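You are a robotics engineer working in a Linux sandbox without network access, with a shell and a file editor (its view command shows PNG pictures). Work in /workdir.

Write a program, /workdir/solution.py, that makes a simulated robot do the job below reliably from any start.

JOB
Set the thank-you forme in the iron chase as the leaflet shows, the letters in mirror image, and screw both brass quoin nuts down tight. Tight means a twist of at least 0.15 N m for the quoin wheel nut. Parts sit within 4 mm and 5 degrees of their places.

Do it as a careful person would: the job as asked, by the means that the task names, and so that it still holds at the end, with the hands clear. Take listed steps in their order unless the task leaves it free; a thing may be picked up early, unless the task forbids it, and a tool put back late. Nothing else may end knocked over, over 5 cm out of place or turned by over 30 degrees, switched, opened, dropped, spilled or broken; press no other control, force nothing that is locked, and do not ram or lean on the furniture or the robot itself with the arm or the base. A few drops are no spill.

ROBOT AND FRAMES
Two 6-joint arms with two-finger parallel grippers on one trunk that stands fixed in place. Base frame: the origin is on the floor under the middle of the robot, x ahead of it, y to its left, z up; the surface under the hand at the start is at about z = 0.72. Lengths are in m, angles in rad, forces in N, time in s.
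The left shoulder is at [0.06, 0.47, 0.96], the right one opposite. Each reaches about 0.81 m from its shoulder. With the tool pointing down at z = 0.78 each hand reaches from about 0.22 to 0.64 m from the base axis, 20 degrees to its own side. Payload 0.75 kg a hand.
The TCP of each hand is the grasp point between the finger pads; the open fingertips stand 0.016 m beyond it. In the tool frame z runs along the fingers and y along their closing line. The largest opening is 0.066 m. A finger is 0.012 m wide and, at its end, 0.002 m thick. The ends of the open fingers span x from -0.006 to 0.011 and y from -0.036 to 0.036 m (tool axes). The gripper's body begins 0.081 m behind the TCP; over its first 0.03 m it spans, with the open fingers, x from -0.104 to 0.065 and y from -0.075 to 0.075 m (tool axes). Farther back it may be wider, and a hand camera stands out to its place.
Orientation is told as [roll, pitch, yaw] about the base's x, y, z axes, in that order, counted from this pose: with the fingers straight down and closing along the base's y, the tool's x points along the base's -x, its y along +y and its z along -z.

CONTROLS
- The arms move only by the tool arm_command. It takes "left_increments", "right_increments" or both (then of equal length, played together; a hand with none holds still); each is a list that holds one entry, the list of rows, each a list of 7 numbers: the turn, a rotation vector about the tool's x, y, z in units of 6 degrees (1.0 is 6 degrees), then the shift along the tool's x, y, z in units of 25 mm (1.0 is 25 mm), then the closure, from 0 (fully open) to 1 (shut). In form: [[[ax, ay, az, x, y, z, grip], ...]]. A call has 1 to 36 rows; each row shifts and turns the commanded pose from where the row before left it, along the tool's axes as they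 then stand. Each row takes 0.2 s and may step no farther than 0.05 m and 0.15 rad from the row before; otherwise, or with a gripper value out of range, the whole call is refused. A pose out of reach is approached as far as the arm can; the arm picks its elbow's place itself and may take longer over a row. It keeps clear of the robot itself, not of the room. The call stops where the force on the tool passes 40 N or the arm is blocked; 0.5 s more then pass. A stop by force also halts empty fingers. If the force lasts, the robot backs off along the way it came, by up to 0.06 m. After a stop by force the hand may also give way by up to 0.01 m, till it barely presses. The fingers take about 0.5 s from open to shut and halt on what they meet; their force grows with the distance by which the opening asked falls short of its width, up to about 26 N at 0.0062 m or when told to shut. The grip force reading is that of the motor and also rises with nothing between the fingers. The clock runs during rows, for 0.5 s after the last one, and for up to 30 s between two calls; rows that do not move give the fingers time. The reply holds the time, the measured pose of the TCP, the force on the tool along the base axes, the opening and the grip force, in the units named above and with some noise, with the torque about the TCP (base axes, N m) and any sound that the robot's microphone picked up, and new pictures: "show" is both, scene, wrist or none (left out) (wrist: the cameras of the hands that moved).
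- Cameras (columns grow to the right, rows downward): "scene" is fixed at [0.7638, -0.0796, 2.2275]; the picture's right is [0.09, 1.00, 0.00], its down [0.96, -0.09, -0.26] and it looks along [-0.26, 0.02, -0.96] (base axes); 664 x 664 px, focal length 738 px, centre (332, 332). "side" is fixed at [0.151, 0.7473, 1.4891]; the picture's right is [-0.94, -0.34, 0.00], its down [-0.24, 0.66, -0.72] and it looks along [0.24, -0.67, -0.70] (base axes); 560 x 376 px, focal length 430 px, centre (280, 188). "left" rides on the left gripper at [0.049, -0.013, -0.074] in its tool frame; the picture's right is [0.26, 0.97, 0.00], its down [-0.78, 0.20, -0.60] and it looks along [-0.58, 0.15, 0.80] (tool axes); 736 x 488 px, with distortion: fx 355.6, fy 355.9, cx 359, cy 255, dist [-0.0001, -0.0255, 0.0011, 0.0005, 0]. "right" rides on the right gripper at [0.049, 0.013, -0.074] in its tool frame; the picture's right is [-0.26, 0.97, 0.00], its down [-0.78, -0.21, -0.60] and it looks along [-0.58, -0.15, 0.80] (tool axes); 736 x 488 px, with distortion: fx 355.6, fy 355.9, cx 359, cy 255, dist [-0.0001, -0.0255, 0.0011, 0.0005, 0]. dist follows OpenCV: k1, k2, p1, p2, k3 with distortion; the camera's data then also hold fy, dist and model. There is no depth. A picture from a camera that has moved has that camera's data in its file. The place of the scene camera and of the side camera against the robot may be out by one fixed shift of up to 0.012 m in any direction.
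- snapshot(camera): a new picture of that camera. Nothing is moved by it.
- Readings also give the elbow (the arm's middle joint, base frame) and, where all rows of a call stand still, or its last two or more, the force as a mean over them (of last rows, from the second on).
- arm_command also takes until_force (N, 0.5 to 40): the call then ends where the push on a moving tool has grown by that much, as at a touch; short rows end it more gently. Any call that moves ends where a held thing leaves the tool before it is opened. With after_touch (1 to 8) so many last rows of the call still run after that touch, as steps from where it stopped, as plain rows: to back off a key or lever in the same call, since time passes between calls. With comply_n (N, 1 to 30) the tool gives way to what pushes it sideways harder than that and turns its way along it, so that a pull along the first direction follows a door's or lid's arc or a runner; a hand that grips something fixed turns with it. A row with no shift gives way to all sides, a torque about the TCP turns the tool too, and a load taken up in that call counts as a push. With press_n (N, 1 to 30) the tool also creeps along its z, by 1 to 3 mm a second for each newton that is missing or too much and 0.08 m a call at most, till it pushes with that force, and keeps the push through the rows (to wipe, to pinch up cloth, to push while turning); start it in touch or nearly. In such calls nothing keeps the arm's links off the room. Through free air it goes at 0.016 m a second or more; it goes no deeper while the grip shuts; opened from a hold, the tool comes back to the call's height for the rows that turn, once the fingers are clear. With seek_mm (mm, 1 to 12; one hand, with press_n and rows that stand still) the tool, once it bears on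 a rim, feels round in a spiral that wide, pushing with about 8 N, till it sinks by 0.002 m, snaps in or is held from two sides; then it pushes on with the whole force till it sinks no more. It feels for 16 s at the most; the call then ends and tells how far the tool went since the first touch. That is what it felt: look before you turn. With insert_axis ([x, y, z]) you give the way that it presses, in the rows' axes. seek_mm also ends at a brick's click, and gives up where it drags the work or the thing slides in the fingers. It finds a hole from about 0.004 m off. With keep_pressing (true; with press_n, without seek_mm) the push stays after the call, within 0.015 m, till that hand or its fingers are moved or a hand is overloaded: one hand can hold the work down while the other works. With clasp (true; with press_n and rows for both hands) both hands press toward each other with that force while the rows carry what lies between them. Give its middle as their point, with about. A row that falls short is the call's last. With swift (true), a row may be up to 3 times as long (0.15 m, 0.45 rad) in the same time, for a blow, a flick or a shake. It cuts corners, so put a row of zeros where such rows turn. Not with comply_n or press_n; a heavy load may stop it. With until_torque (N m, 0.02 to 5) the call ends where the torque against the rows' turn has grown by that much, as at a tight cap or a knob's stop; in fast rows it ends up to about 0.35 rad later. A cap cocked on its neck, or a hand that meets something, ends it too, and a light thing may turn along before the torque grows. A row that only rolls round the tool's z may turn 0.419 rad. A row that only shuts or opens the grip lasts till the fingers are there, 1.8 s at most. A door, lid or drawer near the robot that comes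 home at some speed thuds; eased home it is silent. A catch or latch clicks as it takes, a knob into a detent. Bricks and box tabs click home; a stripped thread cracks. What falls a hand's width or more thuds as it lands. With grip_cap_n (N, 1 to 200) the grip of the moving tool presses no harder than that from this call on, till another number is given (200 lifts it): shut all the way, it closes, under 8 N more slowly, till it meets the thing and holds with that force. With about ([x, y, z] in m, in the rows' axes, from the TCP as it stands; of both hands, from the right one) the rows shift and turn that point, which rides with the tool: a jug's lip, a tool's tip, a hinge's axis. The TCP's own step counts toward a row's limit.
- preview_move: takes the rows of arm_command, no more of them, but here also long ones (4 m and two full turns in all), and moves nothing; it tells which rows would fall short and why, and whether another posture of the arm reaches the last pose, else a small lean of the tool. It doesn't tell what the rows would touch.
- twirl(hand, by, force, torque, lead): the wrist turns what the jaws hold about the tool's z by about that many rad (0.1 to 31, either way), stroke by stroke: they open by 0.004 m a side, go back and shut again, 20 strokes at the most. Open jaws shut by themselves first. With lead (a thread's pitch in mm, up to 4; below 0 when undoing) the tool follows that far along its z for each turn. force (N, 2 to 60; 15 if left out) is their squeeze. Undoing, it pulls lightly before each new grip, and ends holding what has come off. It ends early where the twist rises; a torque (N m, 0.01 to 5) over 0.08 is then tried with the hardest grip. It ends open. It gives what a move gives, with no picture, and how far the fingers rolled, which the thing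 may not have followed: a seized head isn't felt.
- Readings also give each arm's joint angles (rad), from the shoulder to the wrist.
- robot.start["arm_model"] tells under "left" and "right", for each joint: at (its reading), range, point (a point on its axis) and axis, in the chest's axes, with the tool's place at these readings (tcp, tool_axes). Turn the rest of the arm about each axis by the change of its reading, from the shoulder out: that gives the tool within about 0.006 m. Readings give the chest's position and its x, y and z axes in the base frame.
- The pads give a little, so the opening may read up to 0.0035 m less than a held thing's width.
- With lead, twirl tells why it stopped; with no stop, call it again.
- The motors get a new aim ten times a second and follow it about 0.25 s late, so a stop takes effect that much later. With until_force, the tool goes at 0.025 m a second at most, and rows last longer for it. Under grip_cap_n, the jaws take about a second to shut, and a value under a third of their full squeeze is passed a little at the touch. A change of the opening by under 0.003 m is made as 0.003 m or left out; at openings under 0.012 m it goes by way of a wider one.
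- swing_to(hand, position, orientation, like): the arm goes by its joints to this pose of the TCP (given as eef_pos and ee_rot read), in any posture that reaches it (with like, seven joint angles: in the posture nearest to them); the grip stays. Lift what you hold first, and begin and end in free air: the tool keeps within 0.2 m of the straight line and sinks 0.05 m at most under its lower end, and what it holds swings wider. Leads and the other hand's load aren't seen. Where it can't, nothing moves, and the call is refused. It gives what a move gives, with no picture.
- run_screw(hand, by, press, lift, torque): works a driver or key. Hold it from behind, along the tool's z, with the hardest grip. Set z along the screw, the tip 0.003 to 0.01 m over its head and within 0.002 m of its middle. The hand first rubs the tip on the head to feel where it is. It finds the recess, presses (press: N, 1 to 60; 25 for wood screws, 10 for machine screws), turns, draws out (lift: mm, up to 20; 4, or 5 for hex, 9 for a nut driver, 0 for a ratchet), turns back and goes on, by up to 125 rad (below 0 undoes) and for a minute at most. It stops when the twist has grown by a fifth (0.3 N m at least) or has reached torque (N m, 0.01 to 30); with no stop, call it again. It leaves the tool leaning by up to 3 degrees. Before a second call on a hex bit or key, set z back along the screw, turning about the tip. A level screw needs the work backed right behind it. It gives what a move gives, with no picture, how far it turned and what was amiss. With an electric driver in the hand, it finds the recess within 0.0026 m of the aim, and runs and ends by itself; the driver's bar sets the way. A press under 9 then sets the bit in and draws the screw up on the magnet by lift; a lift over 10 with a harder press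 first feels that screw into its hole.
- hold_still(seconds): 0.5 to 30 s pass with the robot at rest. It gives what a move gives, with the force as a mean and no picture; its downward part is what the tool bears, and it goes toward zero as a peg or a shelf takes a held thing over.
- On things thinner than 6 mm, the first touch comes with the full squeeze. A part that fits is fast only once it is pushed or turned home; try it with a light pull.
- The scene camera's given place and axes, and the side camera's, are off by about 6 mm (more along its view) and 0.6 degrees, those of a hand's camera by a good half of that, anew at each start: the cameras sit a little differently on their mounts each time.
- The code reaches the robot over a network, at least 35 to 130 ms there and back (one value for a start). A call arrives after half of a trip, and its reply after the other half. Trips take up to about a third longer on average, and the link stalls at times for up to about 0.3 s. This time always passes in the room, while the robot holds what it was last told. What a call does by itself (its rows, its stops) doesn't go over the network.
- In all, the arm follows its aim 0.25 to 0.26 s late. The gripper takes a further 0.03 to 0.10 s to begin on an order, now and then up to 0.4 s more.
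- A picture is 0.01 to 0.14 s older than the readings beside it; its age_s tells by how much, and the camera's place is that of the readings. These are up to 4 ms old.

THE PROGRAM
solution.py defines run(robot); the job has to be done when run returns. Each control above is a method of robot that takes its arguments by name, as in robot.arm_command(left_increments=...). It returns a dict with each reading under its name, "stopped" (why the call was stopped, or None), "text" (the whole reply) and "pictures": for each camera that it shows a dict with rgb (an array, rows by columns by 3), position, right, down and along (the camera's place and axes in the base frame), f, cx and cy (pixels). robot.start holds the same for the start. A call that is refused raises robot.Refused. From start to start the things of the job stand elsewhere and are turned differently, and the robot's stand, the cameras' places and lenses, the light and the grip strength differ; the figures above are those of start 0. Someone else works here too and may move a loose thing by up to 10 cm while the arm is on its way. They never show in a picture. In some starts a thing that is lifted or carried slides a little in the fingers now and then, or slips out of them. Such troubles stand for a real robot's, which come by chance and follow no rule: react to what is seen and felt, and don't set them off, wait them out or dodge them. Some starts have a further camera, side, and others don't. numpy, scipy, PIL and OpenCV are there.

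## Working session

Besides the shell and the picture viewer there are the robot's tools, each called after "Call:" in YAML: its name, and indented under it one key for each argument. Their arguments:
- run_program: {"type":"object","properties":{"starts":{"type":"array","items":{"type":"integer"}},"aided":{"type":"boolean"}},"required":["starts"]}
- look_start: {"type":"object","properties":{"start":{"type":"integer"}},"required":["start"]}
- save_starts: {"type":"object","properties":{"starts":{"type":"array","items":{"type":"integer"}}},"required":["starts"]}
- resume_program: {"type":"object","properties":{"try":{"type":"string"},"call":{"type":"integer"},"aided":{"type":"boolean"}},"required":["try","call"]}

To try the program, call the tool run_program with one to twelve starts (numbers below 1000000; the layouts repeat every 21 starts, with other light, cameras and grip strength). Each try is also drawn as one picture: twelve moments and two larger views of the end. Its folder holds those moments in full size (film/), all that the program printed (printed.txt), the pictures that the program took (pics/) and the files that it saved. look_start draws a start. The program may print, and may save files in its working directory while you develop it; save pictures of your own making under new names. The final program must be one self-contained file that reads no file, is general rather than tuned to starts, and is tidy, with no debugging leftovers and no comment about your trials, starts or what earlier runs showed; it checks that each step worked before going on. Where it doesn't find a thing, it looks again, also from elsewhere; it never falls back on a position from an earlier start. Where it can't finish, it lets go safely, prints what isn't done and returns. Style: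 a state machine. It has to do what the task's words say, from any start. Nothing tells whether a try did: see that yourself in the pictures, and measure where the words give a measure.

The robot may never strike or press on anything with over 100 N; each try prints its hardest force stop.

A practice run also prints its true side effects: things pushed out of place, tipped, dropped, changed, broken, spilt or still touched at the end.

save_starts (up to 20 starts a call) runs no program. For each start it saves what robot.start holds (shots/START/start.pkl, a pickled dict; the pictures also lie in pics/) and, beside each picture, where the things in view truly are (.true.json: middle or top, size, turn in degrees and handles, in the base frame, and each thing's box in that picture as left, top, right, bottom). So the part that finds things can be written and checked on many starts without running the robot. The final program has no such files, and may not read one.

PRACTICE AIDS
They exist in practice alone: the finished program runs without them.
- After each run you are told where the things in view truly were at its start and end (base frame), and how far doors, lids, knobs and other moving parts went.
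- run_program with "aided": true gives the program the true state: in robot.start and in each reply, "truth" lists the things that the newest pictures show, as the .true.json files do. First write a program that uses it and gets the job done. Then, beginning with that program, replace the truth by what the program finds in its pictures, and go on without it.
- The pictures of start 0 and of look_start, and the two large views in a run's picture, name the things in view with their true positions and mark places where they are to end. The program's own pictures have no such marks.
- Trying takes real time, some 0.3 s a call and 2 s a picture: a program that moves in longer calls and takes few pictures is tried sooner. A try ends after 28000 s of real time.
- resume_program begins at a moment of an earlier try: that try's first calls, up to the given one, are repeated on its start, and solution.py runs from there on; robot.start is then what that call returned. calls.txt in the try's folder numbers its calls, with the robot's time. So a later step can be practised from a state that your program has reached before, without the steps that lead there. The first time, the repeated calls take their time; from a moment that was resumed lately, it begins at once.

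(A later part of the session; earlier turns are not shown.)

```bash
cd /workdir; cat src/80_plans.py
```

```text
# ---------------------------------------------------------------- planning

RELEASE = 3.5
APPROACH = 12.0
LOW_FINGERS = (0, 3, 6, 9, 13, 17, 22)
GAPS = np.array([3, 5, 7, 9, 12, 16, 21, 27, 36, 48, 62, 80.0])
PUSH_ROOM = 16.5
STAGING_COST = 5.0
BETWEEN_ARMS = (280, 0)
SKEWS = sorted(itertools.product(span(0.3, 0.1), span(0.6, 0.3)), key=lambda skew: 2 * abs(skew[0]) + abs(skew[1]))
AWKWARD = 25.0
TOOL_DOWN_REACH = 595.0
NUT_START = 1.0
NUT_LEAN = 0.25
NUT_OPENING = 35.0


@dataclass
class Grips:
    """Poses of the hand in a part's frame, with the width between the fingers and a cost for each."""
    poses: np.ndarray
    widths: np.ndarray
    costs: np.ndarray

    def __getitem__(self, keep):
        return Grips(self.poses[keep], self.widths[keep], self.costs[keep])

    def clearance(self, parts, extra, boxes):
        """How far the hand, so much wider open, stays from the boxes with each grip on a part at its pose."""
        hands, least = parts @ self.poses, np.zeros(len(self.poses))
        for width in np.unique(self.widths):
            these = self.widths == width
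            least[these] = clearance(moved(hands[these], finger_points(width + extra, LOW_FINGERS)), boxes, 6)
        return np.minimum(least, clearance(moved(hands, BODY_POINTS), boxes + [TABLE_TOP], 14) - 8)


def grips_for(kind):
    long, wide, _ = kind.size
    if kind is NUT:
        offsets, heights, yaws = [0], [1.5], np.arange(12) * np.pi / 6
    elif kind is QUOIN:
        offsets, heights, yaws = [0, -24, 24], [6.5], [0, np.pi]
    elif kind.name in BLOCKS:
        offsets, heights, yaws = [0], [8, 12], np.arange(4) * np.pi / 2
    else:
        offsets, heights, yaws = np.array([-1, -0.8, -0.4, 0, 0.4, 0.8, 1]) * (long / 2 - 8), [3, 5, 7], [0, np.pi]
    offset, height, yaw, lean = grid(offsets, heights, yaws, np.arange(-7, 8) * 0.11)
    ahead = 4 * np.tan(lean)
    lowest = np.maximum(height, (heights[0] if kind is QUOIN else 1.5) + 5 * np.abs(np.sin(lean)))
    poses = hand_pose(offset + ahead * np.cos(yaw), ahead * np.sin(yaw), lowest, yaw, lean)
    costs = ((25 if kind is NUT else 10) * lean ** 2 + (0.3 + 8 * lean ** 2) * (lean < 0) + 4 * (np.abs(lean) > 0.7)
             + (offset / (6 if kind is QUOIN else 38)) ** 2 + 0.3 * (height - heights[0]))
    return Grips(poses, np.where((np.abs(np.sin(yaw)) > 0.9) & (kind is not NUT), long, wide), costs)


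def twins(thing):
    """The poses in which the thing looks as it does."""
    return [thing.pose, thing.pose @ turn(2, np.pi)] if thing.kind.period == np.pi else [thing.pose]


def corners_of(kind, poses, step=500):
    return moved(poses, Box(np.eye(4), kind.size).surface(step))


def stud_in_the_way(slot, poses):
    """Whether a part at these poses in the chase's frame would meet a stud while it is pushed into the slot."""
    low, high = corners_of(slot.kind, poses).min(-2)[..., :2], corners_of(slot.kind, slot.pose).max(0)[:2]
    return np.any([((low < np.add(stud, 5)) & (high > np.subtract(stud, 5))).all(-1) for stud in STUDS], 0)


def gaps_to(chase, thing, goal):
    """How far the thing's corners, at most, are short of their places along the chase's two axes."""
    pose = min(twins(thing), key=lambda twin: abs(wrap(heading(twin) - heading(goal))))
    return ((corners_of(thing.kind, goal) - corners_of(thing.kind, pose)) @ chase[:3, :2]).max(0)


def lies_before(room, slot, thing):
    """Whether a thing lies on the bed so that pushes alone bring it into the slot."""
    goal = room.chase @ slot.pose
    return (slot.kind not in (QUOIN, NUT) and room.on_bed(thing) and gaps_to(room.chase, thing, goal).min() > -2
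            and abs(wrap(heading(thing.pose) - heading(goal), thing.kind.period)) < 0.2
            and not stud_in_the_way(slot, inverse(room.chase) @ thing.pose))


def set_downs(room, slot, thing):
    """Where a part may be let go on its way into a slot, with a cost for each pose.

    Type and furniture go down a little way off, to leave room for the fingers, and are pushed home afterwards.
    """
    goal = room.chase @ slot.pose
    if slot.kind is QUOIN:
        return raised(goal, np.array([8.5, 9.8, 11.0])), np.array([0, 1.5, 4.0])
    if slot.kind is NUT:
        return goal @ shift(0, 0, 5) @ turn(2, np.arange(18) * np.pi / 9), np.zeros(18)
    x, y, yaw = grid(GAPS, GAPS, span(0.06 if slot.kind.size[0] > 100 else 0, 0.03))
    square = shift(-x, -y, 0) @ slot.pose
    poses = square @ turn(2, yaw)
    points = corners_of(slot.kind, poses, 4)
    spare = clearance(moved(room.chase, points), room.obstacles(thing), 5)
    usable = ((points.min(1)[:, :2] + np.array(INSIDE) / 2 > PUSH_ROOM - 100 * np.abs(yaw)[:, None]).all(1)
              & ~stud_in_the_way(slot, square) & (spare > 1.8))
    costs = 0.08 * (x + y) + 0.0007 * (x ** 2 + y ** 2) + 10 * np.abs(yaw) + 0.6 * np.maximum(0, 3.5 - spare) ** 2
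    return (room.chase @ poses)[usable], costs[usable]


def placing_costs(room, arms, slot, thing, grips, margin=JOINT_MARGIN):
    """The set-downs, and what it costs each arm (first axis) to reach each (second) with each grip (third)."""
    poses, costs = set_downs(room, slot, thing)
    turns = turn(2, -np.linspace(0, NUT_START, 6 if slot.kind is NUT else 1))
    strains = np.max([[arm.strain((poses @ turned)[:, None] @ grips.poses, margin) for arm in arms] for turned in turns], 0)
    if slot.kind is QUOIN:
        strains[:, :, np.abs(tip_of(grips.poses)[:, 0]) > 15] = np.inf
    if slot.kind is NUT:
        strains[:, :, grips.poses[:, 2, 2] > -np.cos(NUT_LEAN)] += 12
    total, others = np.full(strains.shape, np.inf), room.obstacles(thing)
    for index in np.argsort(costs):
        worth = (costs[index] + strains[:, index] < total.min(1)).any(0)
        if worth.any():
            spare = grips[worth].clearance(poses[index], RELEASE, others)
            cost = np.where(spare > 0.2, costs[index] + 0.4 * np.maximum(0, 2.5 - spare) ** 2, np.inf)
            total[:, index, worth] = cost + strains[:, index, worth]
    return poses, total


def staging_spots(room, thing, period):
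    """Free poses on the table between the arms, turned by up to period, with a cost for each."""
    x, y, yaw = grid(np.arange(215, 440, 16), span(280, 20), np.arange(0, max(period, 0.1) - 0.01, np.pi / 8))
    poses = level(x, y, TABLE, yaw)
    spare = clearance(corners_of(thing.kind, poses, 12), room.hazards(thing) + room.taken, 35)
    return poses[spare > 12], ((35 - spare) / 15)[spare > 12] ** 2


@dataclass
class Transfer:
    """One arm's pick of a thing at a pose, and where it is taken: to a set-down, or to a staging spot for another pick.

    A thing that lies awkwardly is taken with the hand askew, and the shutting fingers tip and turn it by the skew.
    """
    arm: Arm
    pose: np.ndarray
    skew: np.ndarray
    grip: np.ndarray
    width: float
    opening: float
    awkwardness: float
    target: np.ndarray
    staged: bool


def skews_of(grips, rock, swivel):
    """For each grip, the part's move when the hand is rocked sideways and swivelled about the vertical."""
    feet = level(*tip_of(grips.poses).T[:2], 0, heading(grips.poses))
    return feet @ level(0, 0, grips.widths * abs(rock) / 4, swivel) @ turn(0, rock) @ inverse(feet)


def under_stand(hands):
    return clearance(moved(hands, hand_points(FULL_OPENING)), [UNDER_STAND], 10) < 6


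def hovering(hands):
    """Where hands wait before they go in: straight above, or back along the fingers if those reach under the stand."""
    backs = np.where(under_stand(hands)[:, None], -1.5 * hands[:, :3, 2], [0, 0, 1])
    return shift(*(HOVER * backs).T) @ hands


def crowding(room, arm, thing, grips, pose, extra):
    """What the things round about add to the cost of each grip, with the fingers so much wider open."""
    hands = pose @ grips.poses
    spare = grips.clearance(pose, extra, room.obstacles(thing) + [room.bed()] * (not room.on_bed(thing)))
    hovers = hovering(hands)
    able = (spare > 0.5) & ~under_stand(hovers) & (arm.slack(hovers) > JOINT_MARGIN)
    return np.where(able, 0.1 * (6 - spare) ** 2 + 3 * under_stand(hands) + room.distrust(hands), np.inf)


def plan_transfer(room, arms, slot, thing):
    """The cheapest transfer, or None if no hand can take the thing as it lies."""
    kind, grips = thing.kind, grips_for(thing.kind)
    poses, placing = placing_costs(room, arms, slot, thing, grips)
    spots, spot_costs = staging_spots(room, thing, kind.period)
    onward = 60 + length(origin(spots)[:, :2] - BETWEEN_ARMS) / 20
    at_spots = [arm.strain(spots[:, None] @ grips.poses) for arm in arms]
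    for strains, costs in zip(at_spots, placing.min(1, initial=np.inf) + grips.costs):
        onward = np.minimum(onward, (strains + costs).min(1))
    staging = [strains + (spot_costs + onward + STAGING_COST)[:, None] for strains in at_spots]
    skewed = [(rock, swivel) for rock, swivel in SKEWS if abs(rock) < kind.size[2] / 110 and abs(swivel) < 55 / kind.size[0]]
    best = np.inf, None
    for (rock, swivel), pose, (index, arm) in itertools.product(skewed, twins(thing), enumerate(arms)):
        skews, room_to_turn = skews_of(grips, rock, swivel), APPROACH + 28 * abs(swivel)
        ways = [(spots, staging[index], True), (poses, placing[index], False)][:1 if rock or swivel else 2]
        picking = grips.costs + arm.strain(pose @ skews @ grips.poses) + 20 * abs(rock) + 10 * abs(swivel)
        picking[(grips.widths > kind.size[1]) & (swivel != 0)] = np.inf
        if min((costs + picking).min(initial=np.inf) for _, costs, _ in ways) >= best[0]:
            continue
        picking += crowding(room, arm, thing, grips, pose @ skews, room_to_turn)
        if swivel:
            swung = clearance(corners_of(kind, pose @ skews, 10), room.obstacles(thing), 1)
            picking += np.where(swung > -10, 1 - swung, np.inf)
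        for targets, costs, staged in ways:
            costs = costs + picking
            order = np.argsort(costs, axis=None)[:600 if staged else 1]
            target, grip = np.unravel_index(order[costs.flat[order] < best[0]], costs.shape)
            if staged and len(grip):
                roomy = grips[grip].clearance(targets[target], APPROACH, room.hazards(thing)) > 2
                target, grip = target[roomy], grip[roomy]
            if len(grip):
                target, grip, width = target[0], grip[0], grips.widths[grip[0]]
                best = costs[target, grip], Transfer(arm, pose, skews[grip], grips.poses[grip], width, width + room_to_turn,
                                                     picking[grip], targets[target], staged)
    return best[1]


def plan_delivery(room, slot, plan, lay_aside):
    """The plan, fitted to the grip that the hand really has. Where that won't do, the load goes to a staging spot."""
    arm, thing = plan.arm, plan.arm.load
    grip = inverse(arm.in_hand)
    if not (plan.staged or lay_aside):
        held = Grips(grip[None], np.array([plan.width]), np.zeros(1))
        poses, costs = placing_costs(room, [arm], slot, thing, held, JOINT_MARGIN / 3)
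        if costs.min(initial=np.inf) < np.inf:
            return replace(plan, target=poses[costs.argmin()])
    spots, costs = staging_spots(room, thing, 2 * np.pi)
    if plan.staged:
        costs += length(origin(spots - plan.target)) + 50 * np.abs(wrap(heading(spots) - heading(plan.target)))
    costs += length(origin(spots)[:, :2] - BETWEEN_ARMS) / 50 + arm.strain(spots @ grip, JOINT_MARGIN / 3)
    costs[clearance(moved(spots @ grip, BODY_POINTS), room.hazards(thing), 10) < 8] = np.inf
    if costs.min(initial=np.inf) == np.inf:
        raise Setback("no room to lay it down")
    return replace(plan, target=spots[costs.argmin()], staged=True)


@dataclass
class Push:
    arm: Arm
    opening: float
    start: np.ndarray
    end: np.ndarray
    outcome: np.ndarray


def plan_push(room, arms, thing, goal, direction, beyond=0.0, off_middle=0.0):
    """A stroke of the fingertips that drives a thing in a direction, towards its goal and so far beyond."""
    way = level(*origin(goal), direction)
    corners, home = (corners_of(thing.kind, inverse(way) @ pose, 50) for pose in (thing.pose, goal))
    face, middle, top = corners[:, 0].min(), corners[:, 1].mean() + off_middle, min(thing.kind.size[2], 20)
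    breadth, best = np.ptp(home[:, 1]) - 2 * abs(off_middle), (np.inf, None)
    for opening in [0] + [opening for opening in (16, 56) if opening < breadth - 22]:
        spin, lean, roll, low, run_up, aside = grid(np.arange(0, 4, 2 if opening else 1) * np.pi / 2, span(0.72, 0.12),
                                                    span(0.6, 0.1), [4, 7.5], [5, 2.5], span(20 * (opening > 30), 20))
        hands = turn(0, roll) @ turn(1, -lean) @ turn(2, spin) @ DOWN @ shift(*-TIP)
        points = moved(hands, finger_points(opening, np.arange(0, 26, 1.5)))
        rise = low - points[..., 2].min(1)
        ahead = np.where(points[..., 2] + rise[:, None] < top, points[..., 0], -99)
        front = ahead.max(1)
        touching = ahead > front[:, None] - 0.6
        sides = [end_of(np.where(touching, points[..., 1], np.nan), axis=1) for end_of in (np.nanmin, np.nanmax)]
        spread = np.minimum(sides[1] - sides[0], breadth)
        overhang = front - points[:, ahead.shape[1] // 2 * np.array([[0], [1]]) + np.arange(10), 0].max((1, 2))
        stop = np.minimum(home[:, 0].min(), face + 14 + 2 * spread)
        start, arrive = (way @ shift(x - front, middle + aside - (sides[0] + sides[1]) / 2, rise) @ hands
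                         for x in (face - run_up, stop))
        end = way @ shift(beyond * (stop == home[:, 0].min()), 0, 0) @ inverse(way) @ arrive
        costs = (5 * (lean ** 2 + roll ** 2) + 6 * (overhang / (top - low)) ** 2 - np.sqrt(spread) / 2 + 0.2 * low
                 - 0.5 * run_up + 0.05 * np.abs(aside) + 0.02 * (home[:, 0].min() - stop) + room.distrust(start))
        costs[spread < opening] = np.inf
        fingers, others = finger_points(opening, LOW_FINGERS), room.hazards(thing)
        for arm in arms:
            strained = costs + (arm.strain(start) + arm.strain(end)) / 2
            usable = strained < best[0]
            if not usable.any():
                continue
            first, last = start[usable], arrive[usable]
            spare = np.minimum.reduce([clearance(moved(first, fingers), others, 5)] + [
                clearance(moved(hand, fingers), others, 3) + 2.5 for hand in ((first + last) / 2, last)] + [
                clearance(moved(hand, BODY_POINTS), others + [TABLE_TOP], 14) - 8 for hand in (first, last)])
            total = np.where(spare > 0.8, strained[usable] + 0.25 * np.maximum(0, 3.5 - spare) ** 2, np.inf)
            total += 1.5 * arm.parked + 0.1 * wrap(heading(first) - heading(arm.pose)) ** 2
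            if total.min() < best[0]:
                pick = total.argmin()
                outcome = shift(*way[:3, 0] * (stop[usable][pick] - corners[:, 0].min())) @ thing.pose
                best = total[pick], Push(arm, opening, first[pick], end[usable][pick], outcome)
    return best[1]


def plan_shove(room, arms, thing):
    """A push over the table, along or across a thing that no hand can take well, to where one can.

    A bar whose far side is out of reach in the middle is first swung in by its nearer end.
    """
    kind, grips, options = thing.kind, grips_for(thing.kind), []
    boxes = room.obstacles(thing) + [room.bed()] * (not room.on_bed(thing))
    for direction, distance in itertools.product(heading(thing.pose) + np.arange(4) * np.pi / 2, range(15, 150, 15)):
        path = shift(*np.outer([np.cos(direction), np.sin(direction), 0], np.linspace(0, distance, 12))) @ thing.pose
        spare = clearance(corners_of(kind, path, 10), boxes, 4)
        if spare.min() > spare[0] - 0.5:
            cost = min((grips.costs + arm.strain(pose @ grips.poses) + crowding(room, arm, thing, grips, pose, APPROACH)).min()
                       for pose in twins(Thing(kind, path[-1])) for arm in arms)
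            options += [(cost + distance / 30, path[-1], direction, 0)] * bool(cost < AWKWARD)
    shoulder = min(moved(inverse(thing.pose), np.array(list(SHOULDERS.values()))), key=length)
    if kind.size[0] > 100 and length(shoulder[:2]) > TOOL_DOWN_REACH:
        end, side = np.sign(shoulder[:2])
        options += [(2 * AWKWARD + offset, thing.pose @ shift(0, 35 * side, 0), heading(thing.pose) + side * np.pi / 2,
                     -end * side * offset) for offset in np.linspace(0, kind.size[0] / 2 - 10, 4)]
    pushes = (plan_push(room, arms, thing, goal, direction, off_middle=offset)
              for _, goal, direction, offset in sorted(options, key=lambda option: option[0]))
    return next(filter(None, pushes), None)


def plan_stroke(room, arms, nut, seat):
    """An arm and its poses along a long clockwise turn about a nut's stud, leaning as little as need be."""
    yaws, options = -np.arange(0, 4 * np.pi, 0.13), []
    fingers, others = finger_points(NUT_OPENING, LOW_FINGERS), room.obstacles(nut)
    for arm, lean in itertools.product(arms, np.arange(0, 0.75, 0.05)):
        hands = seat @ turn(2, yaws) @ hand_pose(4 * np.tan(lean), 0, 2.5 + 5 * np.sin(lean), 0, lean)
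        strains = arm.strain(hands)
        usable = ((strains < 1.2) & (clearance(moved(hands, fingers), others, 3) > 1.5)
                  & (clearance(moved(hands, BODY_POINTS), others + [TABLE_TOP], 10) > 8))
        usable[1:] &= np.abs(np.diff(arm.joints_for(hands), axis=0)).max(1) < 0.3
        runs, count = ndimage.label(usable)
        if count:
            run = np.flatnonzero(runs == np.bincount(runs)[1:].argmax() + 1)
            run = run[max(0, len(run) // 2 - 15):][:30]
            options.append((15 / len(run) + 4 * lean + strains[run].mean() / 2, arm, hands[run]))
    if not options:
        raise Setback("no way to turn the nut")
    return min(options, key=lambda option: option[0])[1:]
```

```bash
cd /workdir; cat src/40_arm.py src/75_forme.py; cat dev/lg.py dev/hook.py dev/opt_full.py
```

```text
# -------------------------------------------------------------------- arms

CAMERA_MOUNTS = {"left": twist([49.22, -12.87, -73.51, -0.5439, -0.4184, 1.2644]),
                 "right": twist([49.21, 12.86, -74.18, -0.4482, -0.5825, 1.7592])}
# By how much each joint trails its aim: a fixed part, and a part for each unit of weight on it.
JOINT_SAG = np.array([[0.0, -5.4, 0.0, 0.0, 0.0, 0.0], [0.0, 6.3, 8.0, 26.0, 26.0, 0.0]]) / 1000
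JOINT_FRICTION = np.array([[2.2, 1.1, 2.0, 2.5, 3.5, 2.8], [0.0, 5.7, 6.0, 0.0, 0.0, 0.0]]) / 1000
ROW_TURN, ROW_SHIFT, ROWS_PER_CALL = np.radians(6), 25.0, 36
JOINT_MARGIN = 0.035
STRETCHED = 1.1
HOVER = 40.0


def finger_section(back):
    """A finger's cross section this far behind its end: x from and to, y from and to beyond half the opening."""
    return -1.7 - 0.36 * back, 8.1 + 0.2 * back, 0.0, 2.3 + 0.43 * back


def both_fingers(points, opening):
    points = np.asarray(points) + [0, opening / 2, 0]
    return [points, points * [1, -1, 1]]


def finger_outline(opening):
    """The edges of both fingers that a hand's camera sees against the table."""
    lines = [((6.6, 0, 16.25), (-0.2, 0, 16.25), (0, -1, 1), 5), ((-2.7, 0.28, 13.44), (-22.9, 5.85, -42.8), (0, -1, 0), 14),
             ((8.5, 3.18, 14.07), (16.1, 19.44, -23.6), (0, 1, 1), 12)]
    points = np.concatenate([np.linspace(start, end, count) for start, end, _, count in lines])
    along = np.concatenate([np.tile(np.subtract(end, start), (count, 1)) for start, end, _, count in lines])
    outward = np.concatenate([np.tile(way, (count, 1)) for _, _, way, count in lines])
    return Outline(np.concatenate(both_fingers(points, opening)), np.concatenate(both_fingers(along, 0)) / 10,
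                   np.concatenate(both_fingers(outward, 0)), np.tile(BRIGHT, (2 * len(points), 1)),
                   np.zeros(2 * len(points), bool))


def finger_hulls(opening):
    taper = [(8.1, 0, 16.3), (-1.7, 0, 16.3), (8.1, 2.3, 16.3), (-1.7, 2.3, 16.3), (-30.4, 7.9, -64), (-30.4, 30, -64),
             (24.3, 7.9, -64), (21.1, 30, -48)]
    knuckle = [(24 * np.cos(a), y, 24 * np.sin(a) - 62) for a in np.linspace(0, 2, 8) for y in (6, 27)]
    return both_fingers(taper, opening) + both_fingers(knuckle, opening)


def finger_points(opening, backs=(0, 2, 4, 6.5, 9, 12, 15, 18, 22, 27, 35, 45)):
    """Points on both fingers, in the tool's frame."""
    points = []
    for back in backs:
        x0, x1, y0, y1 = finger_section(back)
        points += [(x, y, TIP[2] - back) for x in np.linspace(x0, x1, 4) for y in (y0, y1)]
        points += [(x, y1 / 2, TIP[2] - back) for x in (x0, x1)]
    return np.concatenate(both_fingers(points, opening))


BODY_POINTS = np.concatenate([Box(shift(0, 0, -111), (76, 150, 30)).surface(30),
                              Box(shift(-66, 0, -121), (84, 56, 40)).surface(30),
                              Box(shift(49, 0, -100), (44, 70, 32)).surface(35),
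                              Box(shift(0, 0, -60), (60, 120, 22)).surface(30),
                              Box(shift(0, 0, -220), (90, 90, 100)).surface(50)])


def hand_points(opening):
    return np.concatenate([finger_points(opening, (0, 15, 35, 48)), BODY_POINTS])


def eased(start, end, speed):
    """Steps from 0 to 1 for a move between two poses at about speed mm a row, slow at both ends."""
    change = untwist(inverse(start) @ end)
    count = int(max(length(change[:3]) / speed, length(change[3:]) / 0.11)) + 2
    steps = np.arange(1, count + 1) / count
    return steps - 0.5 * np.sin(2 * np.pi * steps) / (2 * np.pi)


def weight_on(joints):
    """How hard the arm's own weight bears on each joint."""
    def height(q):
        elbow = (UPPER_ARM[1] * np.cos(q[..., 1]) - UPPER_ARM[0] * np.sin(q[..., 1])) / FOREARM
        return 2 * elbow + np.cos(q[..., 1] + q[..., 2]) + 0.3 * forward("left", q)[..., 2, 2]

    return (height(joints[..., None, :] + 1e-4 * np.eye(6)) - height(joints)[..., None]) / 1e-4


class Setback(Exception):
    """A step did not work out."""


class Arm:
    """One arm. Its poses are true ones: the readings, corrected by what its camera has shown.

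    The errors hold in every posture; the drift is what is left of them just where the arm is.
    """

    def __init__(self, robot, side):
        self.robot, self.side = robot, side
        self.errors, self.drift = np.zeros(8), np.eye(4)
        self.mount = CAMERA_MOUNTS[side]
        self.trim = np.zeros((2, 6))
        self.read(robot.start)
        self.aim, self.asked_opening = self.reading, self.opening
        self.blank, self.table_colour = None, np.full(3, np.log(130))
        self.load, self.in_hand = None, None
        self.parked = False

    def read(self, reply):
        self.reply = reply
        rotation = Rotation.from_euler("xyz", reply[self.side + "_ee_rot"]).as_matrix() @ DOWN[:3, :3]
        self.reading = frame(rotation, np.array(reply[self.side + "_eef_pos"]) * 1000)
        self.joints = backward(self.side, self.reading)
        self.opening = reply[self.side + "_grip_width"] * 1000
        self.torque = -np.dot(reply[self.side + "_ft_torque"], self.reading[:3, 2])

    @property
    def pose(self):
        return self.drift @ forward(self.side, self.joints + self.errors[:6])

    def extent(self):
        """Points on the hand and on its load, in the tool's frame."""
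        points = hand_points(max(self.opening, self.asked_opening))
        return np.concatenate([points, Box(self.in_hand, self.load.kind.size).surface(12)]) if self.load else points

    def joints_for(self, poses):
        return backward(self.side, inverse(self.drift) @ poses) - self.errors[:6]

    def camera(self, joints, errors):
        """The camera's pose for errors in the six joints and in its own tilt about the fingertips."""
        tilt = shift(*TIP) @ turn(0, errors[..., 6]) @ turn(1, errors[..., 7]) @ shift(*-TIP)
        return forward(self.side, joints + errors[..., :6]) @ tilt @ self.mount

    def slack(self, poses):
        return slack_of(self.joints_for(poses))

    def strain(self, poses, margin=JOINT_MARGIN):
        """What it costs to work in these poses: more where the arm is stretched and unsteady, endless out of reach."""
        joints = self.joints_for(poses)
        able = slack_of(joints) > margin
        able[able] = self.slack(raised(poses[able], HOVER)) > margin
        return np.where(able, 12 * np.maximum(0, 0.9 - joints[..., 2]) ** 2, np.inf)

    def lead(self, joints, ways):
        """How far the aims must lie beyond these joint angles, for joints that go up (1), down (-1) or stay (0)."""
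        weight = weight_on(joints)
        return (JOINT_SAG[0] + JOINT_SAG[1] * weight + ways * (JOINT_FRICTION[0] + JOINT_FRICTION[1] * np.abs(weight))
                + self.trim.mean(0) + ways * (self.trim[1] - self.trim[0]) / 2)

    def anchor(self):
        """Makes the pose that the rows count from a known one."""
        aim = forward(self.side, self.joints + self.lead(self.joints, 0))
        with suppress(self.robot.Refused):
            self.read(self.robot.swing_to(hand=self.side, position=(origin(aim) / 1000).tolist(),
                                          orientation=Rotation.from_matrix((aim @ DOWN)[:3, :3]).as_euler("xyz").tolist(),
                                          like=list(self.reply[self.side + "_joint angles"])))
            self.aim = aim

    def send(self, aims, **options):
        """Plays joint aims, one row each, with more rows wherever a step would be too long."""
        rows, last = [], backward(self.side, self.aim)
        for aim in np.clip(aims, JOINT_LOW + 0.002, JOINT_HIGH - 0.002):
            way = forward(self.side, np.linspace(last, aim, 5))
            steps = 4 * np.array([untwist(step) for step in inverse(way[:-1]) @ way[1:]])
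            count = int(max(length(steps[:, :3]).max() / 45, length(steps[:, 3:]).max() / 0.14,
                            abs(aim[2] - last[2]) / 0.06 * (aim[2] < STRETCHED))) + 1
            for pose in forward(self.side, np.linspace(last, aim, count + 1)[1:]):
                step = untwist(inverse(self.aim) @ pose)
                rows.append([*(step[3:] / ROW_TURN).tolist(), *(step[:3] / ROW_SHIFT).tolist(),
                             float(np.clip(1 - self.asked_opening / FULL_OPENING, 0, 1))])
                self.aim = pose
            last = aim
        for first in range(0, len(rows), ROWS_PER_CALL):
            self.read(self.robot.arm_command(**{self.side + "_increments": [rows[first:first + ROWS_PER_CALL]]}, **options))
            if self.reply["stopped"]:
                self.aim = self.reading
                raise Setback(self.reply["stopped"])

    def stay(self, rows=1, **options):
        self.send(np.tile(backward(self.side, self.aim), (rows, 1)), **options)

    def follow(self, poses, free=True, rest=0, **options):
        """Runs along the poses, each joint's aim leading by its friction. Moves through free air trim that lead."""
        path = np.vstack([self.joints, self.joints_for(poses)])
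        pace = np.diff(path, axis=0) * min(len(poses), 8)
        ways = np.sign(pace) * (np.abs(pace) > 0.0012)
        aims = np.vstack([path[0] + self.lead(path[0], ways[0]), path[1:] + self.lead(path[1:], ways)])
        self.send(np.vstack([aims] + [aims[-1]] * rest), **options)
        if free:
            left = np.clip(path[-1] - self.joints, -0.006, 0.006)
            self.trim = np.clip(self.trim + 0.3 * left * [ways[-1] < 0, ways[-1] > 0], -0.012, 0.012)

    def glide(self, end, speed=10, **options):
        self.follow(straight(self.pose, end, eased(self.pose, end, speed)), **options)

    def miss(self, target):
        """How far the fingertips are from a pose, with its turn counted at 100 mm."""
        return max(length(tip_of(self.pose) - tip_of(target)), 100 * length(untwist(inverse(self.pose) @ target)[3:]))

    def settle(self, target, within, tries=3):
        for _ in range(tries):
            if self.miss(target) > within:
                self.follow(target[None])

    def height_over(self, target):
        return tip_of(self.pose)[2] - tip_of(target)[2]

    def descend(self, target, within=3.0):
        """Goes down to a pose, with a second push if need be, and says whether it got there."""
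        self.glide(target, 4, free=False)
        if self.height_over(target) > 2:
            self.follow(raised(target, -1.5)[None], free=False)
        return self.height_over(target) < within

    def peck(self, target, rise, tries=4):
        """Comes down to a pose, rising and aiming anew for as long as something is in the way."""
        aim = target
        for attempt in range(tries):
            if attempt:
                self.glide(raised(aim, rise), 5)
                self.settle(raised(aim, rise), 1.5, 2)
            self.glide(aim, 4, free=False)
            miss = tip_of(self.pose) - tip_of(target)
            if miss[2] < 3.5:
                return True
            aim = shift(*-0.5 * miss[:2], 0) @ aim
        return False

    def held_down(self):
        """Whether what the fingers hold stays where it is under a light pull."""
        start = self.pose
        self.glide(raised(start, 7), free=False)
        held = self.height_over(start) < 3.5
        if held:
            self.glide(start, free=False)
        return held

    def wring(self, poses, piece, torque):
        """Turns along the poses, a piece at a time, and counts the pieces that end against so much twist."""
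        firm = 0
        for first in range(1, len(poses), piece):
            self.follow(poses[first:first + piece], free=False)
            firm += self.torque > torque
            if firm == 3 or length(tip_of(self.pose) - tip_of(poses[first:first + piece][-1])) > 4:
                break
        return firm

    def grip(self, opening):
        self.asked_opening = opening
        self.stay(3)

    def picture(self):
        self.stay(show="wrist")
        return self.reply["pictures"][self.side]

    def view_of(self, picture):
        view = View(picture, self.drift @ self.camera(self.joints, self.errors))
        view.arm, view.joints = self, self.joints
        for hull in finger_hulls(self.opening):
            view.hide(moved(self.pose, hull), 4)
        return view

    def look(self):
        return self.view_of(self.picture())

    def find_mount(self, picture):
        """Finds the camera's place on the hand from a picture of the open fingers."""
        nominal = CAMERA_MOUNTS[self.side]
        outline = finger_outline(self.opening).placed(inverse(nominal))
        found = fit_pose([View(picture, np.eye(4))], lambda eye: outline, np.eye(4),
                         [3, 3, 3, 0.003, 0.003, 0.003], (40, 30, 20, 12, 8, 5, 3, 3))
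        if found.share > 0.75:
            self.mount = nominal @ inverse(found.pose)
        self.blank = self.view_of(picture)
        self.blank.pose = self.mount
        return found.share > 0.75
# --------------------------------------------------------------- the forme

@dataclass(eq=False)
class Slot:
    """A part's place in the chase's frame, with the forme pushed into the far left corner, and the gap it may keep."""
    kind: Kind
    pose: np.ndarray
    play: float = 1.5
    setbacks: int = 0
    jammed: bool = False
    offered: bool = False
    fallen: Thing = None
    turns: int = 0
    firm_readings: int = 0


def forme():
    """The slots in the leaflet's order."""
    far, left = np.array(INSIDE) / 2
    side_x, x = far - NARROW.size[0] / 2, far
    slots = [Slot(NARROW, shift(side_x, left - NARROW.size[1] / 2, 0))]
    rows = [[WIDE], [BLOCKS[name] for name in "KNAHT"], [REGLET], [BLOCKS[name] for name in ("heart", *"UOY", "heart")],
            [WIDE]]
    for row in rows:
        y = left - NARROW.size[1]
        for kind in row:
            upright = kind.name in BLOCKS
            deep, wide = kind.size[:2] if upright else kind.size[1::-1]
            slots.append(Slot(kind, level(x - deep / 2, y - wide / 2, 0, 0 if upright else np.pi / 2)))
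            y -= wide
        x -= deep
    slots.append(Slot(NARROW, shift(side_x, y - NARROW.size[1] / 2, 0)))
    for slot in (slots[0], slots[-2], slots[-1]):
        slot.play = 0.7
    slots += [Slot(QUOIN, level(*stud, 0, yaw)) for stud, yaw in zip(STUDS, (np.pi / 2, 0))]
    return slots + [Slot(NUT, shift(*stud, WALL)) for stud in STUDS]
"""lg.py RUN FROM TO [short]: the log between two call numbers, compact."""
import re,sys
def show(run,a,b,short=False):
    n=0; out=[]
    for l in open(f'/workdir/runs/{run}/log.txt'):
        l=re.sub(r'\s+',' ',l.strip()); m=re.search(r'#(\d+)',l)
        if m: n=int(m.group(1))
        if not a<=n<=b or 'stops so far' in l or l.startswith('>>') and 'stopped' in l: continue
        if re.match(r'#\d+ t\d+',l):
            w=l.split()
            if w[3] in('choose','next_slot','carry','survey','search'): continue
            out.append('\n%s %s %s:'%(w[0],w[3],w[4][:5] if len(w)>4 else '')); continue
        if short and l.startswith(('align','settle')): continue
        if ' spot' in l[:12] and short: continue
        l=re.sub(r'^#\d+ ','',l).replace('contact miss ','').replace('[ ','[').replace(' ]',']'); l=re.sub(r' doubt \[.*?\]','',l)
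        if short: l=re.sub(r' q3 [\d.]+| sh [\d.]+ n \d+| true-fit.*','',l)
        out.append(l[:150 if not l.startswith('!!') else 90]+' |')
    print(' '.join(out))
if __name__=='__main__': show(sys.argv[1],int(sys.argv[2]),int(sys.argv[3]),len(sys.argv)>4)
import pickle, time, traceback, io, zlib, base64
np.set_printoptions(precision=1, suppress=True, linewidth=200)


class Recorder:
    """Development aid: keeps every reply so that a try can be replayed."""
    def __init__(self, robot):
        self.robot, self.start, self.Refused = robot, robot.start, robot.Refused
        self.file = open('calls.pkl', 'wb'); self.n = 0; self.truth = {}; self.last = robot.start
        self.keep('start', {}, robot.start)
    def keep(self, name, args, reply):
        r = dict(reply) if isinstance(reply, dict) else reply
        if isinstance(r, dict) and 'time_s' in r: self.last = reply
        if isinstance(r, dict) and name != 'start':
            for l in r.get('text', '').split('\n'):
                if l and l != 'taken' and not l.startswith(('left_', 'right_', 'left joints', 'right joints', 'time', 'chest', 'truth', 'stops so far')): log('   >> #%d' % self.n, l[:200])
        if isinstance(r, dict) and r.get('pictures'):
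            r['pictures'] = {k: dict(p, rgb=cv2.imencode('.png', p['rgb'])[1]) for k, p in r['pictures'].items()}
        pickle.dump((name, args, r), self.file); self.file.flush()
    def __getattr__(self, name):
        def call(**args):
            self.n += 1
            try: reply = getattr(self.robot, name)(**args)
            except self.Refused as e:
                self.keep(name, args, str(e)); raise
            self.keep(name, args, reply)
            return reply
        return call


def freeze(job, extra=None):
    class P(pickle.Pickler):
        def persistent_id(s, o):
            if o is job.robot: return 'robot'
            if isinstance(o, Kind): return o.name
            if isinstance(o, np.ndarray) and o.ndim == 3 and o.shape[0] > 300 and o.shape[2] == 3: return 'none'
            if isinstance(o, Calibration): return 'none'
            if isinstance(o, type) and globals().get(o.__name__) is o: return 'class ' + o.__name__
    f = io.BytesIO(); P(f).dump(({k: v for k, v in vars(job).items() if not callable(v)}, extra)); return zlib.compress(f.getvalue())


def thaw(blob, robot):
    class U(pickle.Unpickler):
        def persistent_load(s, k):
            if k.startswith('class '): return globals()[k[6:]]
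            return robot if k == 'robot' else None if k == 'none' else [x for x in KINDS if x.name == k][0]
    d, extra = U(io.BytesIO(zlib.decompress(blob))).load(); job = Job(robot); vars(job).update(d)
    for k, v in vars(Room()).items(): vars(job.room).setdefault(k, v)
    for a in job.arms: vars(a).setdefault('table_colour', np.full(3, np.log(130)))
    return job, extra


LOG = None
def log(*a):
    if LOG: print(*a, file=LOG, flush=True)
def xyw(P): return '%.1f %.1f %.1f %.1fd' % (*origin(P), np.degrees(heading(P)))
def tilt_of(P): return round(float(np.degrees(np.arccos(min(1, abs(P[2, 2]))))))


def instrument(job):
    rb = job.robot; G = globals(); states = open('states.pkl', 'wb')
    def truth_of(thing):
        best = None
        for t in rb.last.get('truth') or []:
            c = np.array(t['centre']) * 1000; d = c - origin(thing @ shift(0, 0, 7))
            if best is None or length(d[:2]) < length(best[0][:2]): best = d, t
        return '' if best is None or length(best[0][:2]) > 15 else ' true-fit %s z%.1f %.1fd' % (best[0][:2], best[1]['foot_top_z'][0] * 1000 - origin(thing)[2], wrap(best[1]['yaw'] - np.degrees(heading(thing)), 90))
    def wrapf(name, after):
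        f = G[name]
        def g(*a, **k):
            r = f(*a, **k); after(r, *a, **k); return r
        G[name] = g
    wrapf('find_near', lambda r, v, t, *a: log('   #%d near' % rb.n, t.kind.name, 'sh %.2f n %d' % (r.share, r.matched), 'moved', untwist(inverse(t.pose) @ r.pose) * [1, 1, 1, 57, 57, 57], 'doubt', r.doubt[:3], truth_of(r.pose)))
    wrapf('find_in_hand', lambda r, v, a, **k: log('   #%d in hand sh %.2f n %d' % (rb.n, r.share, r.matched), r.values * [1, 1, 1, 57, 57, 57], 'open %.1f' % a.opening, truth_of(r.pose)))
    wrapf('plan_transfer', lambda p, *a: log('   plan NONE') if p is None else log('   plan', 'awk %.1f' % p.awkwardness, p.arm.side, 'tilt', tilt_of(p.grip), 'tip', tip_of(p.grip), 'w', p.width, 'skew %d %.0f' % (tilt_of(p.skew), np.degrees(heading(p.skew))) * (not np.allclose(p.skew, np.eye(4))), 'staged' if p.staged else 'gap %s' % origin(job.goal - p.target)[:2], xyw(p.target)))
    wrapf('plan_push', lambda p, room, arms, t, goal, axis, *a, **k: log('   push dir %.0f' % np.degrees(axis), 'gaps', gaps_to(room.chase, t, goal), *(['NONE'] if p is None else [p.arm.side, 'tilt', tilt_of(p.start), 'open', p.opening, 'stroke %.1f' % length(origin(p.end - p.start))])))
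    def wrapm(cls, name, after, before=lambda *a, **k: None):
        f = getattr(cls, name)
        def g(*a, **k):
            b = before(*a, **k); r = f(*a, **k); after(b, r, *a, **k); return r
        setattr(cls, name, g)
    wrapm(Arm, 'settle', lambda b, r, a, T, *x: log('     settle %.1f -> %.1f in %d' % (b[0], a.miss(T), rb.n - b[1])), lambda a, T, *x: (a.miss(T), rb.n))
    F = lambda a: np.array(a.reply[a.side + '_contact_force'])
    wrapm(Arm, 'follow', lambda b, r, a, T, *x, **k: k.get('free', True) or log('     #%d contact miss' % rb.n, tip_of(a.pose) - tip_of(T[-1]), 'F', F(a), 'tq %.2f' % a.torque, 'op %.1f' % a.opening, 'q3 %.2f' % a.joints[2]))
    wrapf('find_on_stud', lambda r, v, seat: log('   #%d on stud' % rb.n, origin(inverse(seat) @ r.pose), 'sh %.2f n %d' % (r.share, r.matched)))
    wrapf('plan_stroke', lambda r, *a: job.slot.turns or log('   stroke', r[0].side, len(r[1]), 'tilt', tilt_of(r[1][0])))
    wrapf('plan_delivery', lambda p, room, slot, old, aside: np.allclose(p.target, old.target) or log('   delivery', 'staged' if p.staged else 'gap %s' % origin(job.goal - p.target)[:2], xyw(p.target)))
    wrapm(Arm, 'wring', lambda b, r, a, *x: log('     wring', r, 'tq %.2f' % a.torque, 'J6 turned %.2f' % (a.joints[5] - b)), lambda a, *x: a.joints[5])
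    wrapm(Arm, 'held_down', lambda b, r, a: log('     held', r))
    wrapm(Job, 'align', lambda b, r, j, v: log('     align', tip_of(j.arm.pose) - b), lambda j, v: tip_of(j.arm.pose))
    wrapm(Room, 'spot', lambda b, r, *a: log('   #%d spot' % rb.n, ' '.join('%s:%.2f' % (t.kind.name[:3], t.score) for t in r[1]), 'edge %.0f' % job.room.edge))
    def truths(kind, P):
        key = {'wide furniture': 'wide', 'narrow furniture': 'narrow', 'reglet': 'reglet', 'quoin': 'quoin'}.get(kind.name)
        ts = [t for t in rb.last.get('truth') or [] if (key in t['name'] if key else 'wood' in t['name'])]
        t = min(ts, key=lambda t: length(np.array(t['centre'][:2]) * 1000 - origin(P)[:2]), default=None)
        return '' if t is None else 'true %s %s z %s yaw %s' % (t['name'][:12], np.array(t['centre'][:2]) * 1000, np.array(t['foot_top_z']) * 1000, t['yaw'])
    wrapm(Room, 'retrieve', lambda b, r, room, v, f: log('   #%d retrieve %.2f' % (rb.n, r.score), origin(r.pose), np.degrees(Rotation.from_matrix(r.pose[:3, :3]).as_euler('xyz')), 'flat' * bool(r.lies_flat), truths(r.kind, f.pose)))
    step = job.step
    def logged(state):
        log('#%d t%.0f cpu%.0f %s %s' % (rb.n, rb.last['time_s'], time.process_time(), state.__name__, job.slot.kind.name if job.to_do else ''))
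        pickle.dump((rb.n, state.__name__, freeze(job)), states); states.flush()
        def watched():
            try: return state()
            except (Setback, rb.Refused): raise
            except Exception: log('!! CRASH', traceback.format_exc()); raise
        watched.__name__ = state.__name__
        return step(watched)
    job.step = logged


def run(robot):
    global LOG
    LOG = open('log.txt', 'w'); robot = Recorder(robot); G = globals(); real = print
    G['print'] = lambda *a, **k: (real(*a, **k), k or real('!! #%d' % robot.n, *a, file=LOG, flush=True))
    if 'RESUME' in G:
        job, first = thaw(base64.b64decode(RESUME[1]), robot)[0], RESUME[0]
        if 'before' in G: before(job)
    else:
        job, first = Job(robot), 'prepare'
        if 'choose_slots' in G: job.to_do = choose_slots(job)
    instrument(job)
    try:
        state = getattr(job, first)
        while state and robot.n < G.get('MOST_CALLS', 2600): state = job.step(state)
        if not state: job.finish()
        print('to do', len(job.to_do))
        pickle.dump((robot.n, 'end', freeze(job)), open('states.pkl', 'ab'))
        if 'after' in G: after(job)
    except Exception:
        traceback.print_exc(); log(traceback.format_exc())
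MOST_SETBACKS = 8
MOST_CALLS = 2100
```

```bash
cd /workdir/dev; python lg.py 024_start0 1100 1300 s; echo; echo ======; python lg.py 024_start27 180 230 s; echo =====; python lg.py 024_start31 95 140 s
```

```text
[0.9 0.2 0.5] F [-3.7 -6. 2.9] tq 0.05 op 38.9 | in hand [2.4 -0. -1. 0.2 -0.4 -0.2] open 25.9 | in hand [0.1 -0. -0.1 0.1 -0.1 0.] open 25.9 | 
#1107 stage wide: in hand [0.1 0. 0. 0.1 0.1 0.] open 25.9 | [0.9 -0.8 0.2] F [-2.1 -5.4 3.3] tq 0.09 op 25.9 | 
#1111 inspect wide: 
#1115 grasp wide: plan awk 4.7 left tilt 19 tip [-1.4 0. 3.1] w 27 staged 279.0 0.0 720.0 90.0d | near wide furniture moved [-0.8 -0.2 -0.1 -0. 0. -0.] | [0.2 -0.1 0.3] F [-2.2 5. 3.7] tq -0.10 op 38.9 | in hand [0.4 -0.1 -0.4 -0. 0.1 -0.2] open 25.9 | in hand [0.1 0. -0.4 -0. -0.2 -0.] open 25.9 | 
#1126 stage wide: in hand [0.1 0. -0. -0. 0.1 0.] open 25.9 | [-0.9 0.1 -0.2] F [-3. 6.2 3.9] tq -0.05 op 25.9 | 
#1130 inspect wide: 
#1134 grasp wide: plan awk 4.9 right tilt 0 tip [-64. 0. 3.] w 27 staged 279.0 0.0 720.0 90.0d | near wide furniture moved [-0.2 -0.3 -0.5 0. 0. -0.1] | [0.2 -0.9 -0.3] F [-1.2 -3.8 3.5] tq -0.04 op 38.9 | in hand [0.3 0.1 -0.7 0.1 0.4 0.1] open 25.9 | in hand [0.1 -0.1 -0.6 0. -0.3 0.] open 25.9 | 
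#1147 stage wide: in hand [0.1 -0.1 -0.2 0. -0.1 0.] open 25.9 | [0.4 -0.4 -0.2] F [-1.9 -5.2 3.1] tq -0.02 op 25.9 | 
#1151 inspect wide: 
#1155 grasp wide: plan awk 5.1 right tilt 25 tip [1.9 -0. 3.6] w 27 staged 279.0 0.0 720.0 90.0d | near wide furniture moved [0.1 -0.2 -0.4 -0. 0. -0.1] | [1. 0. 0.4] F [-1.7 -4.4 5.] tq 0.03 op 38.9 | in hand [0.7 0.1 -0.9 0.2 -0. 0.1] open 25.9 | !! #1164 grasp: stopped in row 6 (right hand): the held thing left the tool; the commanded | 
#1164 recover wide: !! #1166 recover: the wide furniture is not where it was | 
#1166 recover wide: 
#1169 retrieve wide: retrieve 0.97 [280.4 1.1 719.8] [0. -0. 88.5] flat true wide furnitu [276. 2.] z [720. 734.] yaw 88.0 | 
#1173 inspect wide: 
#1176 grasp wide: plan awk 5.7 left tilt 19 tip [65.4 0. 3.1] w 27 staged 279.0 0.0 720.0 67.5d | near wide furniture moved [-0.2 -0.2 -0.1 -0. 0. 0.1] | [-0.3 2.7 -1.] F [-5.7 12.5 5.8] tq -0.13 op 39.3 | in hand [0.4 -0. -0.2 0. -0.1 -0.5] open 25.9 | in hand [0. -0. -0. 0. -0.1 -0.1] open 25.9 | 
#1190 stage wide: in hand [0. 0. -0. 0. -0. 0.] open 25.9 | [1.3 0.1 0.5] F [-2.5 6.7 2.] tq -0.01 op 25.9 | 
#1194 review wide: near narrow furniture moved [-0.1 -0. 0. 0. 0. 0.] | near narrow furniture moved [0.5 0. -0. 0. -0. 0.] | near wide furniture moved [-0.8 0. -0. 0. 0. -0.] | near wide furniture moved [-0.6 0.2 0. 0. -0. -0.1] | near K moved [1.2 -0. -0. -0. -0. 0.1] | near K moved [0.2 0.3 -0. -0. -0. 0.1] | near N moved [-0.3 0.3 0. 0. 0. 0.1] | near N moved [0.2 0.1 0. 0. 0. 0.1] | near A moved [0.1 -0.3 0. 0. -0. -0.1] | near A moved [0.1 -0.2 0. 0. -0. -0.] | near H moved [0.3 0.2 -0. -0. 0. 0.] | near H moved [0.2 0. -0. -0. 0. -0.] | near T moved [0.1 -0. -0. -0. 0. -0.1] | near T moved [0.1 0.3 -0. -0. 0. -0.1] | near reglet moved [-0.6 0.5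 -0. -0. 0. -0.] | near reglet moved [-1.4 0.4 -0. -0. 0. -0.] | near heart moved [0.1 -0.1 -0. -0. 0. -0.4] | near heart moved [0.2 0.1 -0. -0. 0. 0.1] | near U moved [0.2 0.3 -0. 0. -0. 0.3] | near U moved [0.3 0.4 -0. 0. -0. 0.4] | near O moved [0.2 0.1 -0. -0. -0. -0.1] | near O moved [0.2 0.3 -0. -0. -0. -0.] | near Y moved [0. 0. -0. -0. -0. -0.1] | near Y moved [0.1 0.3 -0. -0. -0. -0.1] | near heart moved [-0. 0.1 -0. -0. -0. 0.3] | near heart moved [0.2 0.4 -0. -0. 0. 0.4] | 
#1198 nudge narro: near narrow furniture moved [-0.1 -0. 0. 0. 0. 0.1] | near narrow furniture moved [0. -0.1 -0.1 0. 0. 0.] | 
#1203 inspect wide: 
#1207 grasp wide: plan awk 0.0 left tilt 0 tip [0. 0. 3.] w 27 staged 279.0 0.0 720.0 67.5d | near wide furniture moved [-0.5 0. -0.2 -0. 0. 0.1] | [1. -0.8 -1.] F [-2.4 6.6 2.8] tq -0.04 op 38.9 | in hand [0.3 -0. -0.3 -0. 0.1 -0.] open 25.9 | in hand [0.1 0.1 -0.2 -0. -0.1 -0.] open 25.9 | 
#1218 stage wide: in hand [0.1 -0. -0. -0. 0. -0.] open 25.9 | [0.1 -0.1 -0.1] F [-3.5 8.5 4.8] tq -0.04 op 25.9 | 
#1222 inspect wide: 
#1225 grasp wide: plan awk 0.0 left tilt 0 tip [0. 0. 3.] w 27 staged 279.0 0.0 720.0 112.5d | near wide furniture moved [-0.3 0. -0.2 0. 0. 0.1] | [0.8 -0.2 0.1] F [-2.3 6.9 3.4] tq -0.01 op 38.9 | in hand [0.7 -0.1 -0.6 -0.1 -0.1 0.] open 25.9 | in hand [0. 0. -0.3 -0.1 -0.3 -0.] open 25.9 | 
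#1236 stage wide: in hand [0.1 0.1 -0.1 -0.1 -0. 0.] open 25.9 | [-0.1 0.4 0.2] F [-3.4 6.7 3.5] tq 0.04 op 25.9 | 
#1240 inspect wide: 
#1243 grasp wide: plan awk 0.0 left tilt 0 tip [0. 0. 3.] w 27 staged 279.0 0.0 720.0 112.5d | near wide furniture moved [-0.4 0. -0.2 0. 0. 0.1] | [-0.1 -0.7 1.7] F [-4.3 7.2 3.4] tq -0.02 op 38.9 | in hand [1.7 -0. -0.4 -0.1 -0.1 0.1] open 25.9 | !! #1252 grasp: stopped in row 7 (left hand): the held thing left the tool; the commanded  | 
#1252 recover wide: !! #1254 recover: the wide furniture is not where it was | 
#1254 recover wide: 
#1257 retrieve wide: retrieve 0.94 [281.6 0.3 719.3] [-0. -0. 122.1] flat true wide furnitu [278. 1.] z [720. 734.] yaw 122.0 | 
#1261 inspect wide: 
#1265 grasp wide: plan awk 0.0 right tilt 0 tip [0. 0. 3.] w 27 staged 279.0 0.0 720.0 112.5d | near wide furniture moved [-2.3 0.3 -0.4 0. 0. 0.] | [0.6 -0.3 -0.9] F [-2.1 -3.6 3.] tq 0.05 op 38.7 | in hand [1.4 0. -1.2 0.2 0.1 0.1] open 25.9 | in hand [0.1 -0.1 -3.8 0.1 0. -0.] open 25.9 | 
#1277 stage wide: in hand [0.1 0. 0. 0. 0.1 0.] open 25.9 | [0.2 0.9 1.4] F [-2.2 -5.3 3.4] tq 0.04 op 25.9 | 
#1281 inspect wide: 
#1285 grasp wide: plan awk 2.1 right tilt 13 tip [26.5 0. 3.] w 27 staged 279.0 0.0 720.0 67.5d | near wide furniture moved [-2. 0.3 -0.4 0. 0. -0.2] | [1.2 0.8 0.8] F [-1.6 -1.1 3.9] tq 0.05 op 38.9 | in hand [0.8 0. -1.2 0.2 -0.2 -0.4] open 26.0 | in hand [0.1 -0. -0.3 0.1 -0.2 0.1] open 26.0 | 
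#1297 stage wide: in hand [0.1 0.1 -0. 0. 0. 0.1] open 26.0 | [3. 1.2 1.6] F [-1.2 -2.7 3.2] tq -0.03 op 26.0 |

======
!! #183 carry: test drop | 
#183 recover wide: !! #185 recover: the wide furniture is not where it was | 
#185 recover wide: 
#188 retrieve wide: retrieve 0.00 [464.5 -11. 772.3] [0.2 -0. 90.1] | retrieve 0.87 [351.6 -17.2 719.7] [0. 0.1 102.6] flat | 
#194 inspect wide: 
#197 grasp wide: plan awk 4.9 right tilt 32 tip [-48.7 0. 4.1] w 27 gap [27. 8.9] 576.9 -21.4 726.0 86.3d | near wide furniture moved [0.4 -0.3 -0.4 0. 0. -0.] | [1.1 0.8 0.7] F [-2.8 -3. 3.] tq 0.04 op 38.5 | in hand [1. 0. -0.1 -0. 0.1 0.7] open 26.0 | !! #205 grasp: stopped in row 6 (right hand): the held thing left the tool; the commanded  | 
#205 recover wide: !! #207 recover: the wide furniture is not where it was | 
#207 recover wide: 
#210 retrieve wide: retrieve 0.96 [352.7 -18.3 719.5] [0. 0.1 103.] flat true wide furnitu [354. -17.] z [720. 734.] yaw -77.0 | 
#213 inspect wide: 
#216 grasp wide: plan awk 6.6 right tilt 25 tip [-62.1 -0. 3.6] w 27 gap [27. 6.9] 576.9 -19.4 726.0 86.3d | near wide furniture moved [0.5 -0.7 -0.1 -0. -0. -0.] | [-0. 2.3 0.8] F [-6.2 -4.7 4.] tq 0.05 op 38.5 | in hand [0.5 -0.1 -0.3 0.1 -0.1 0.1] open 26.0 | in hand [-0. -0. -0.6 0. 0. 0.1] open 26.0 | delivery gap [27. 4.9] 576.9 -17.4 726.0 86.3d | 
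#229 set_down wide: in hand [0. -0. -0.1 0. 0.1 -0.1] open 26.0 |
=====

#109 inspect narro: 
#113 grasp narro: plan awk 1.6 right tilt 19 tip [-25.4 0. 3.1] w 16 gap [5. 12.] 538.6 -42.9 726.0 -0.1d | near narrow furniture moved [-1.6 -0.1 -0. -0. 0. 0.] | [0.5 -1.6 0.7] F [-3.5 2.3 4.1] tq 0.04 op 27.9 | in hand [0.3 0.3 -0. -0. -0. 0.7] open 14.8 | !! #121 grasp: stopped in row 6 (right hand): the held thing left the tool; the commanded  | 
#121 recover narro: !! #123 recover: the narrow furniture is not where it was | 
#123 recover narro: 
#126 retrieve narro: retrieve 0.91 [452.4 -576.5 719.6] [-0. -0. 39.4] flat true narrow furni [451. -577.] z [720. 734.] yaw 130.0 | 
#129 inspect narro: 
#132 grasp narro: plan awk 1.6 right tilt 19 tip [-25.4 0. 3.1] w 16 gap [5. 12.] 538.6 -42.9 726.0 -0.1d | near narrow furniture moved [-0.8 -0.2 -0.3 -0. -0. -0.1] | [0.1 -0.1 -0.7] F [-8.6 1. 3.6] tq 0.03 op 27.9 | in hand [2.1 -0.1 -1.4 0.2 0.1 -0.4] open 14.8 |
```

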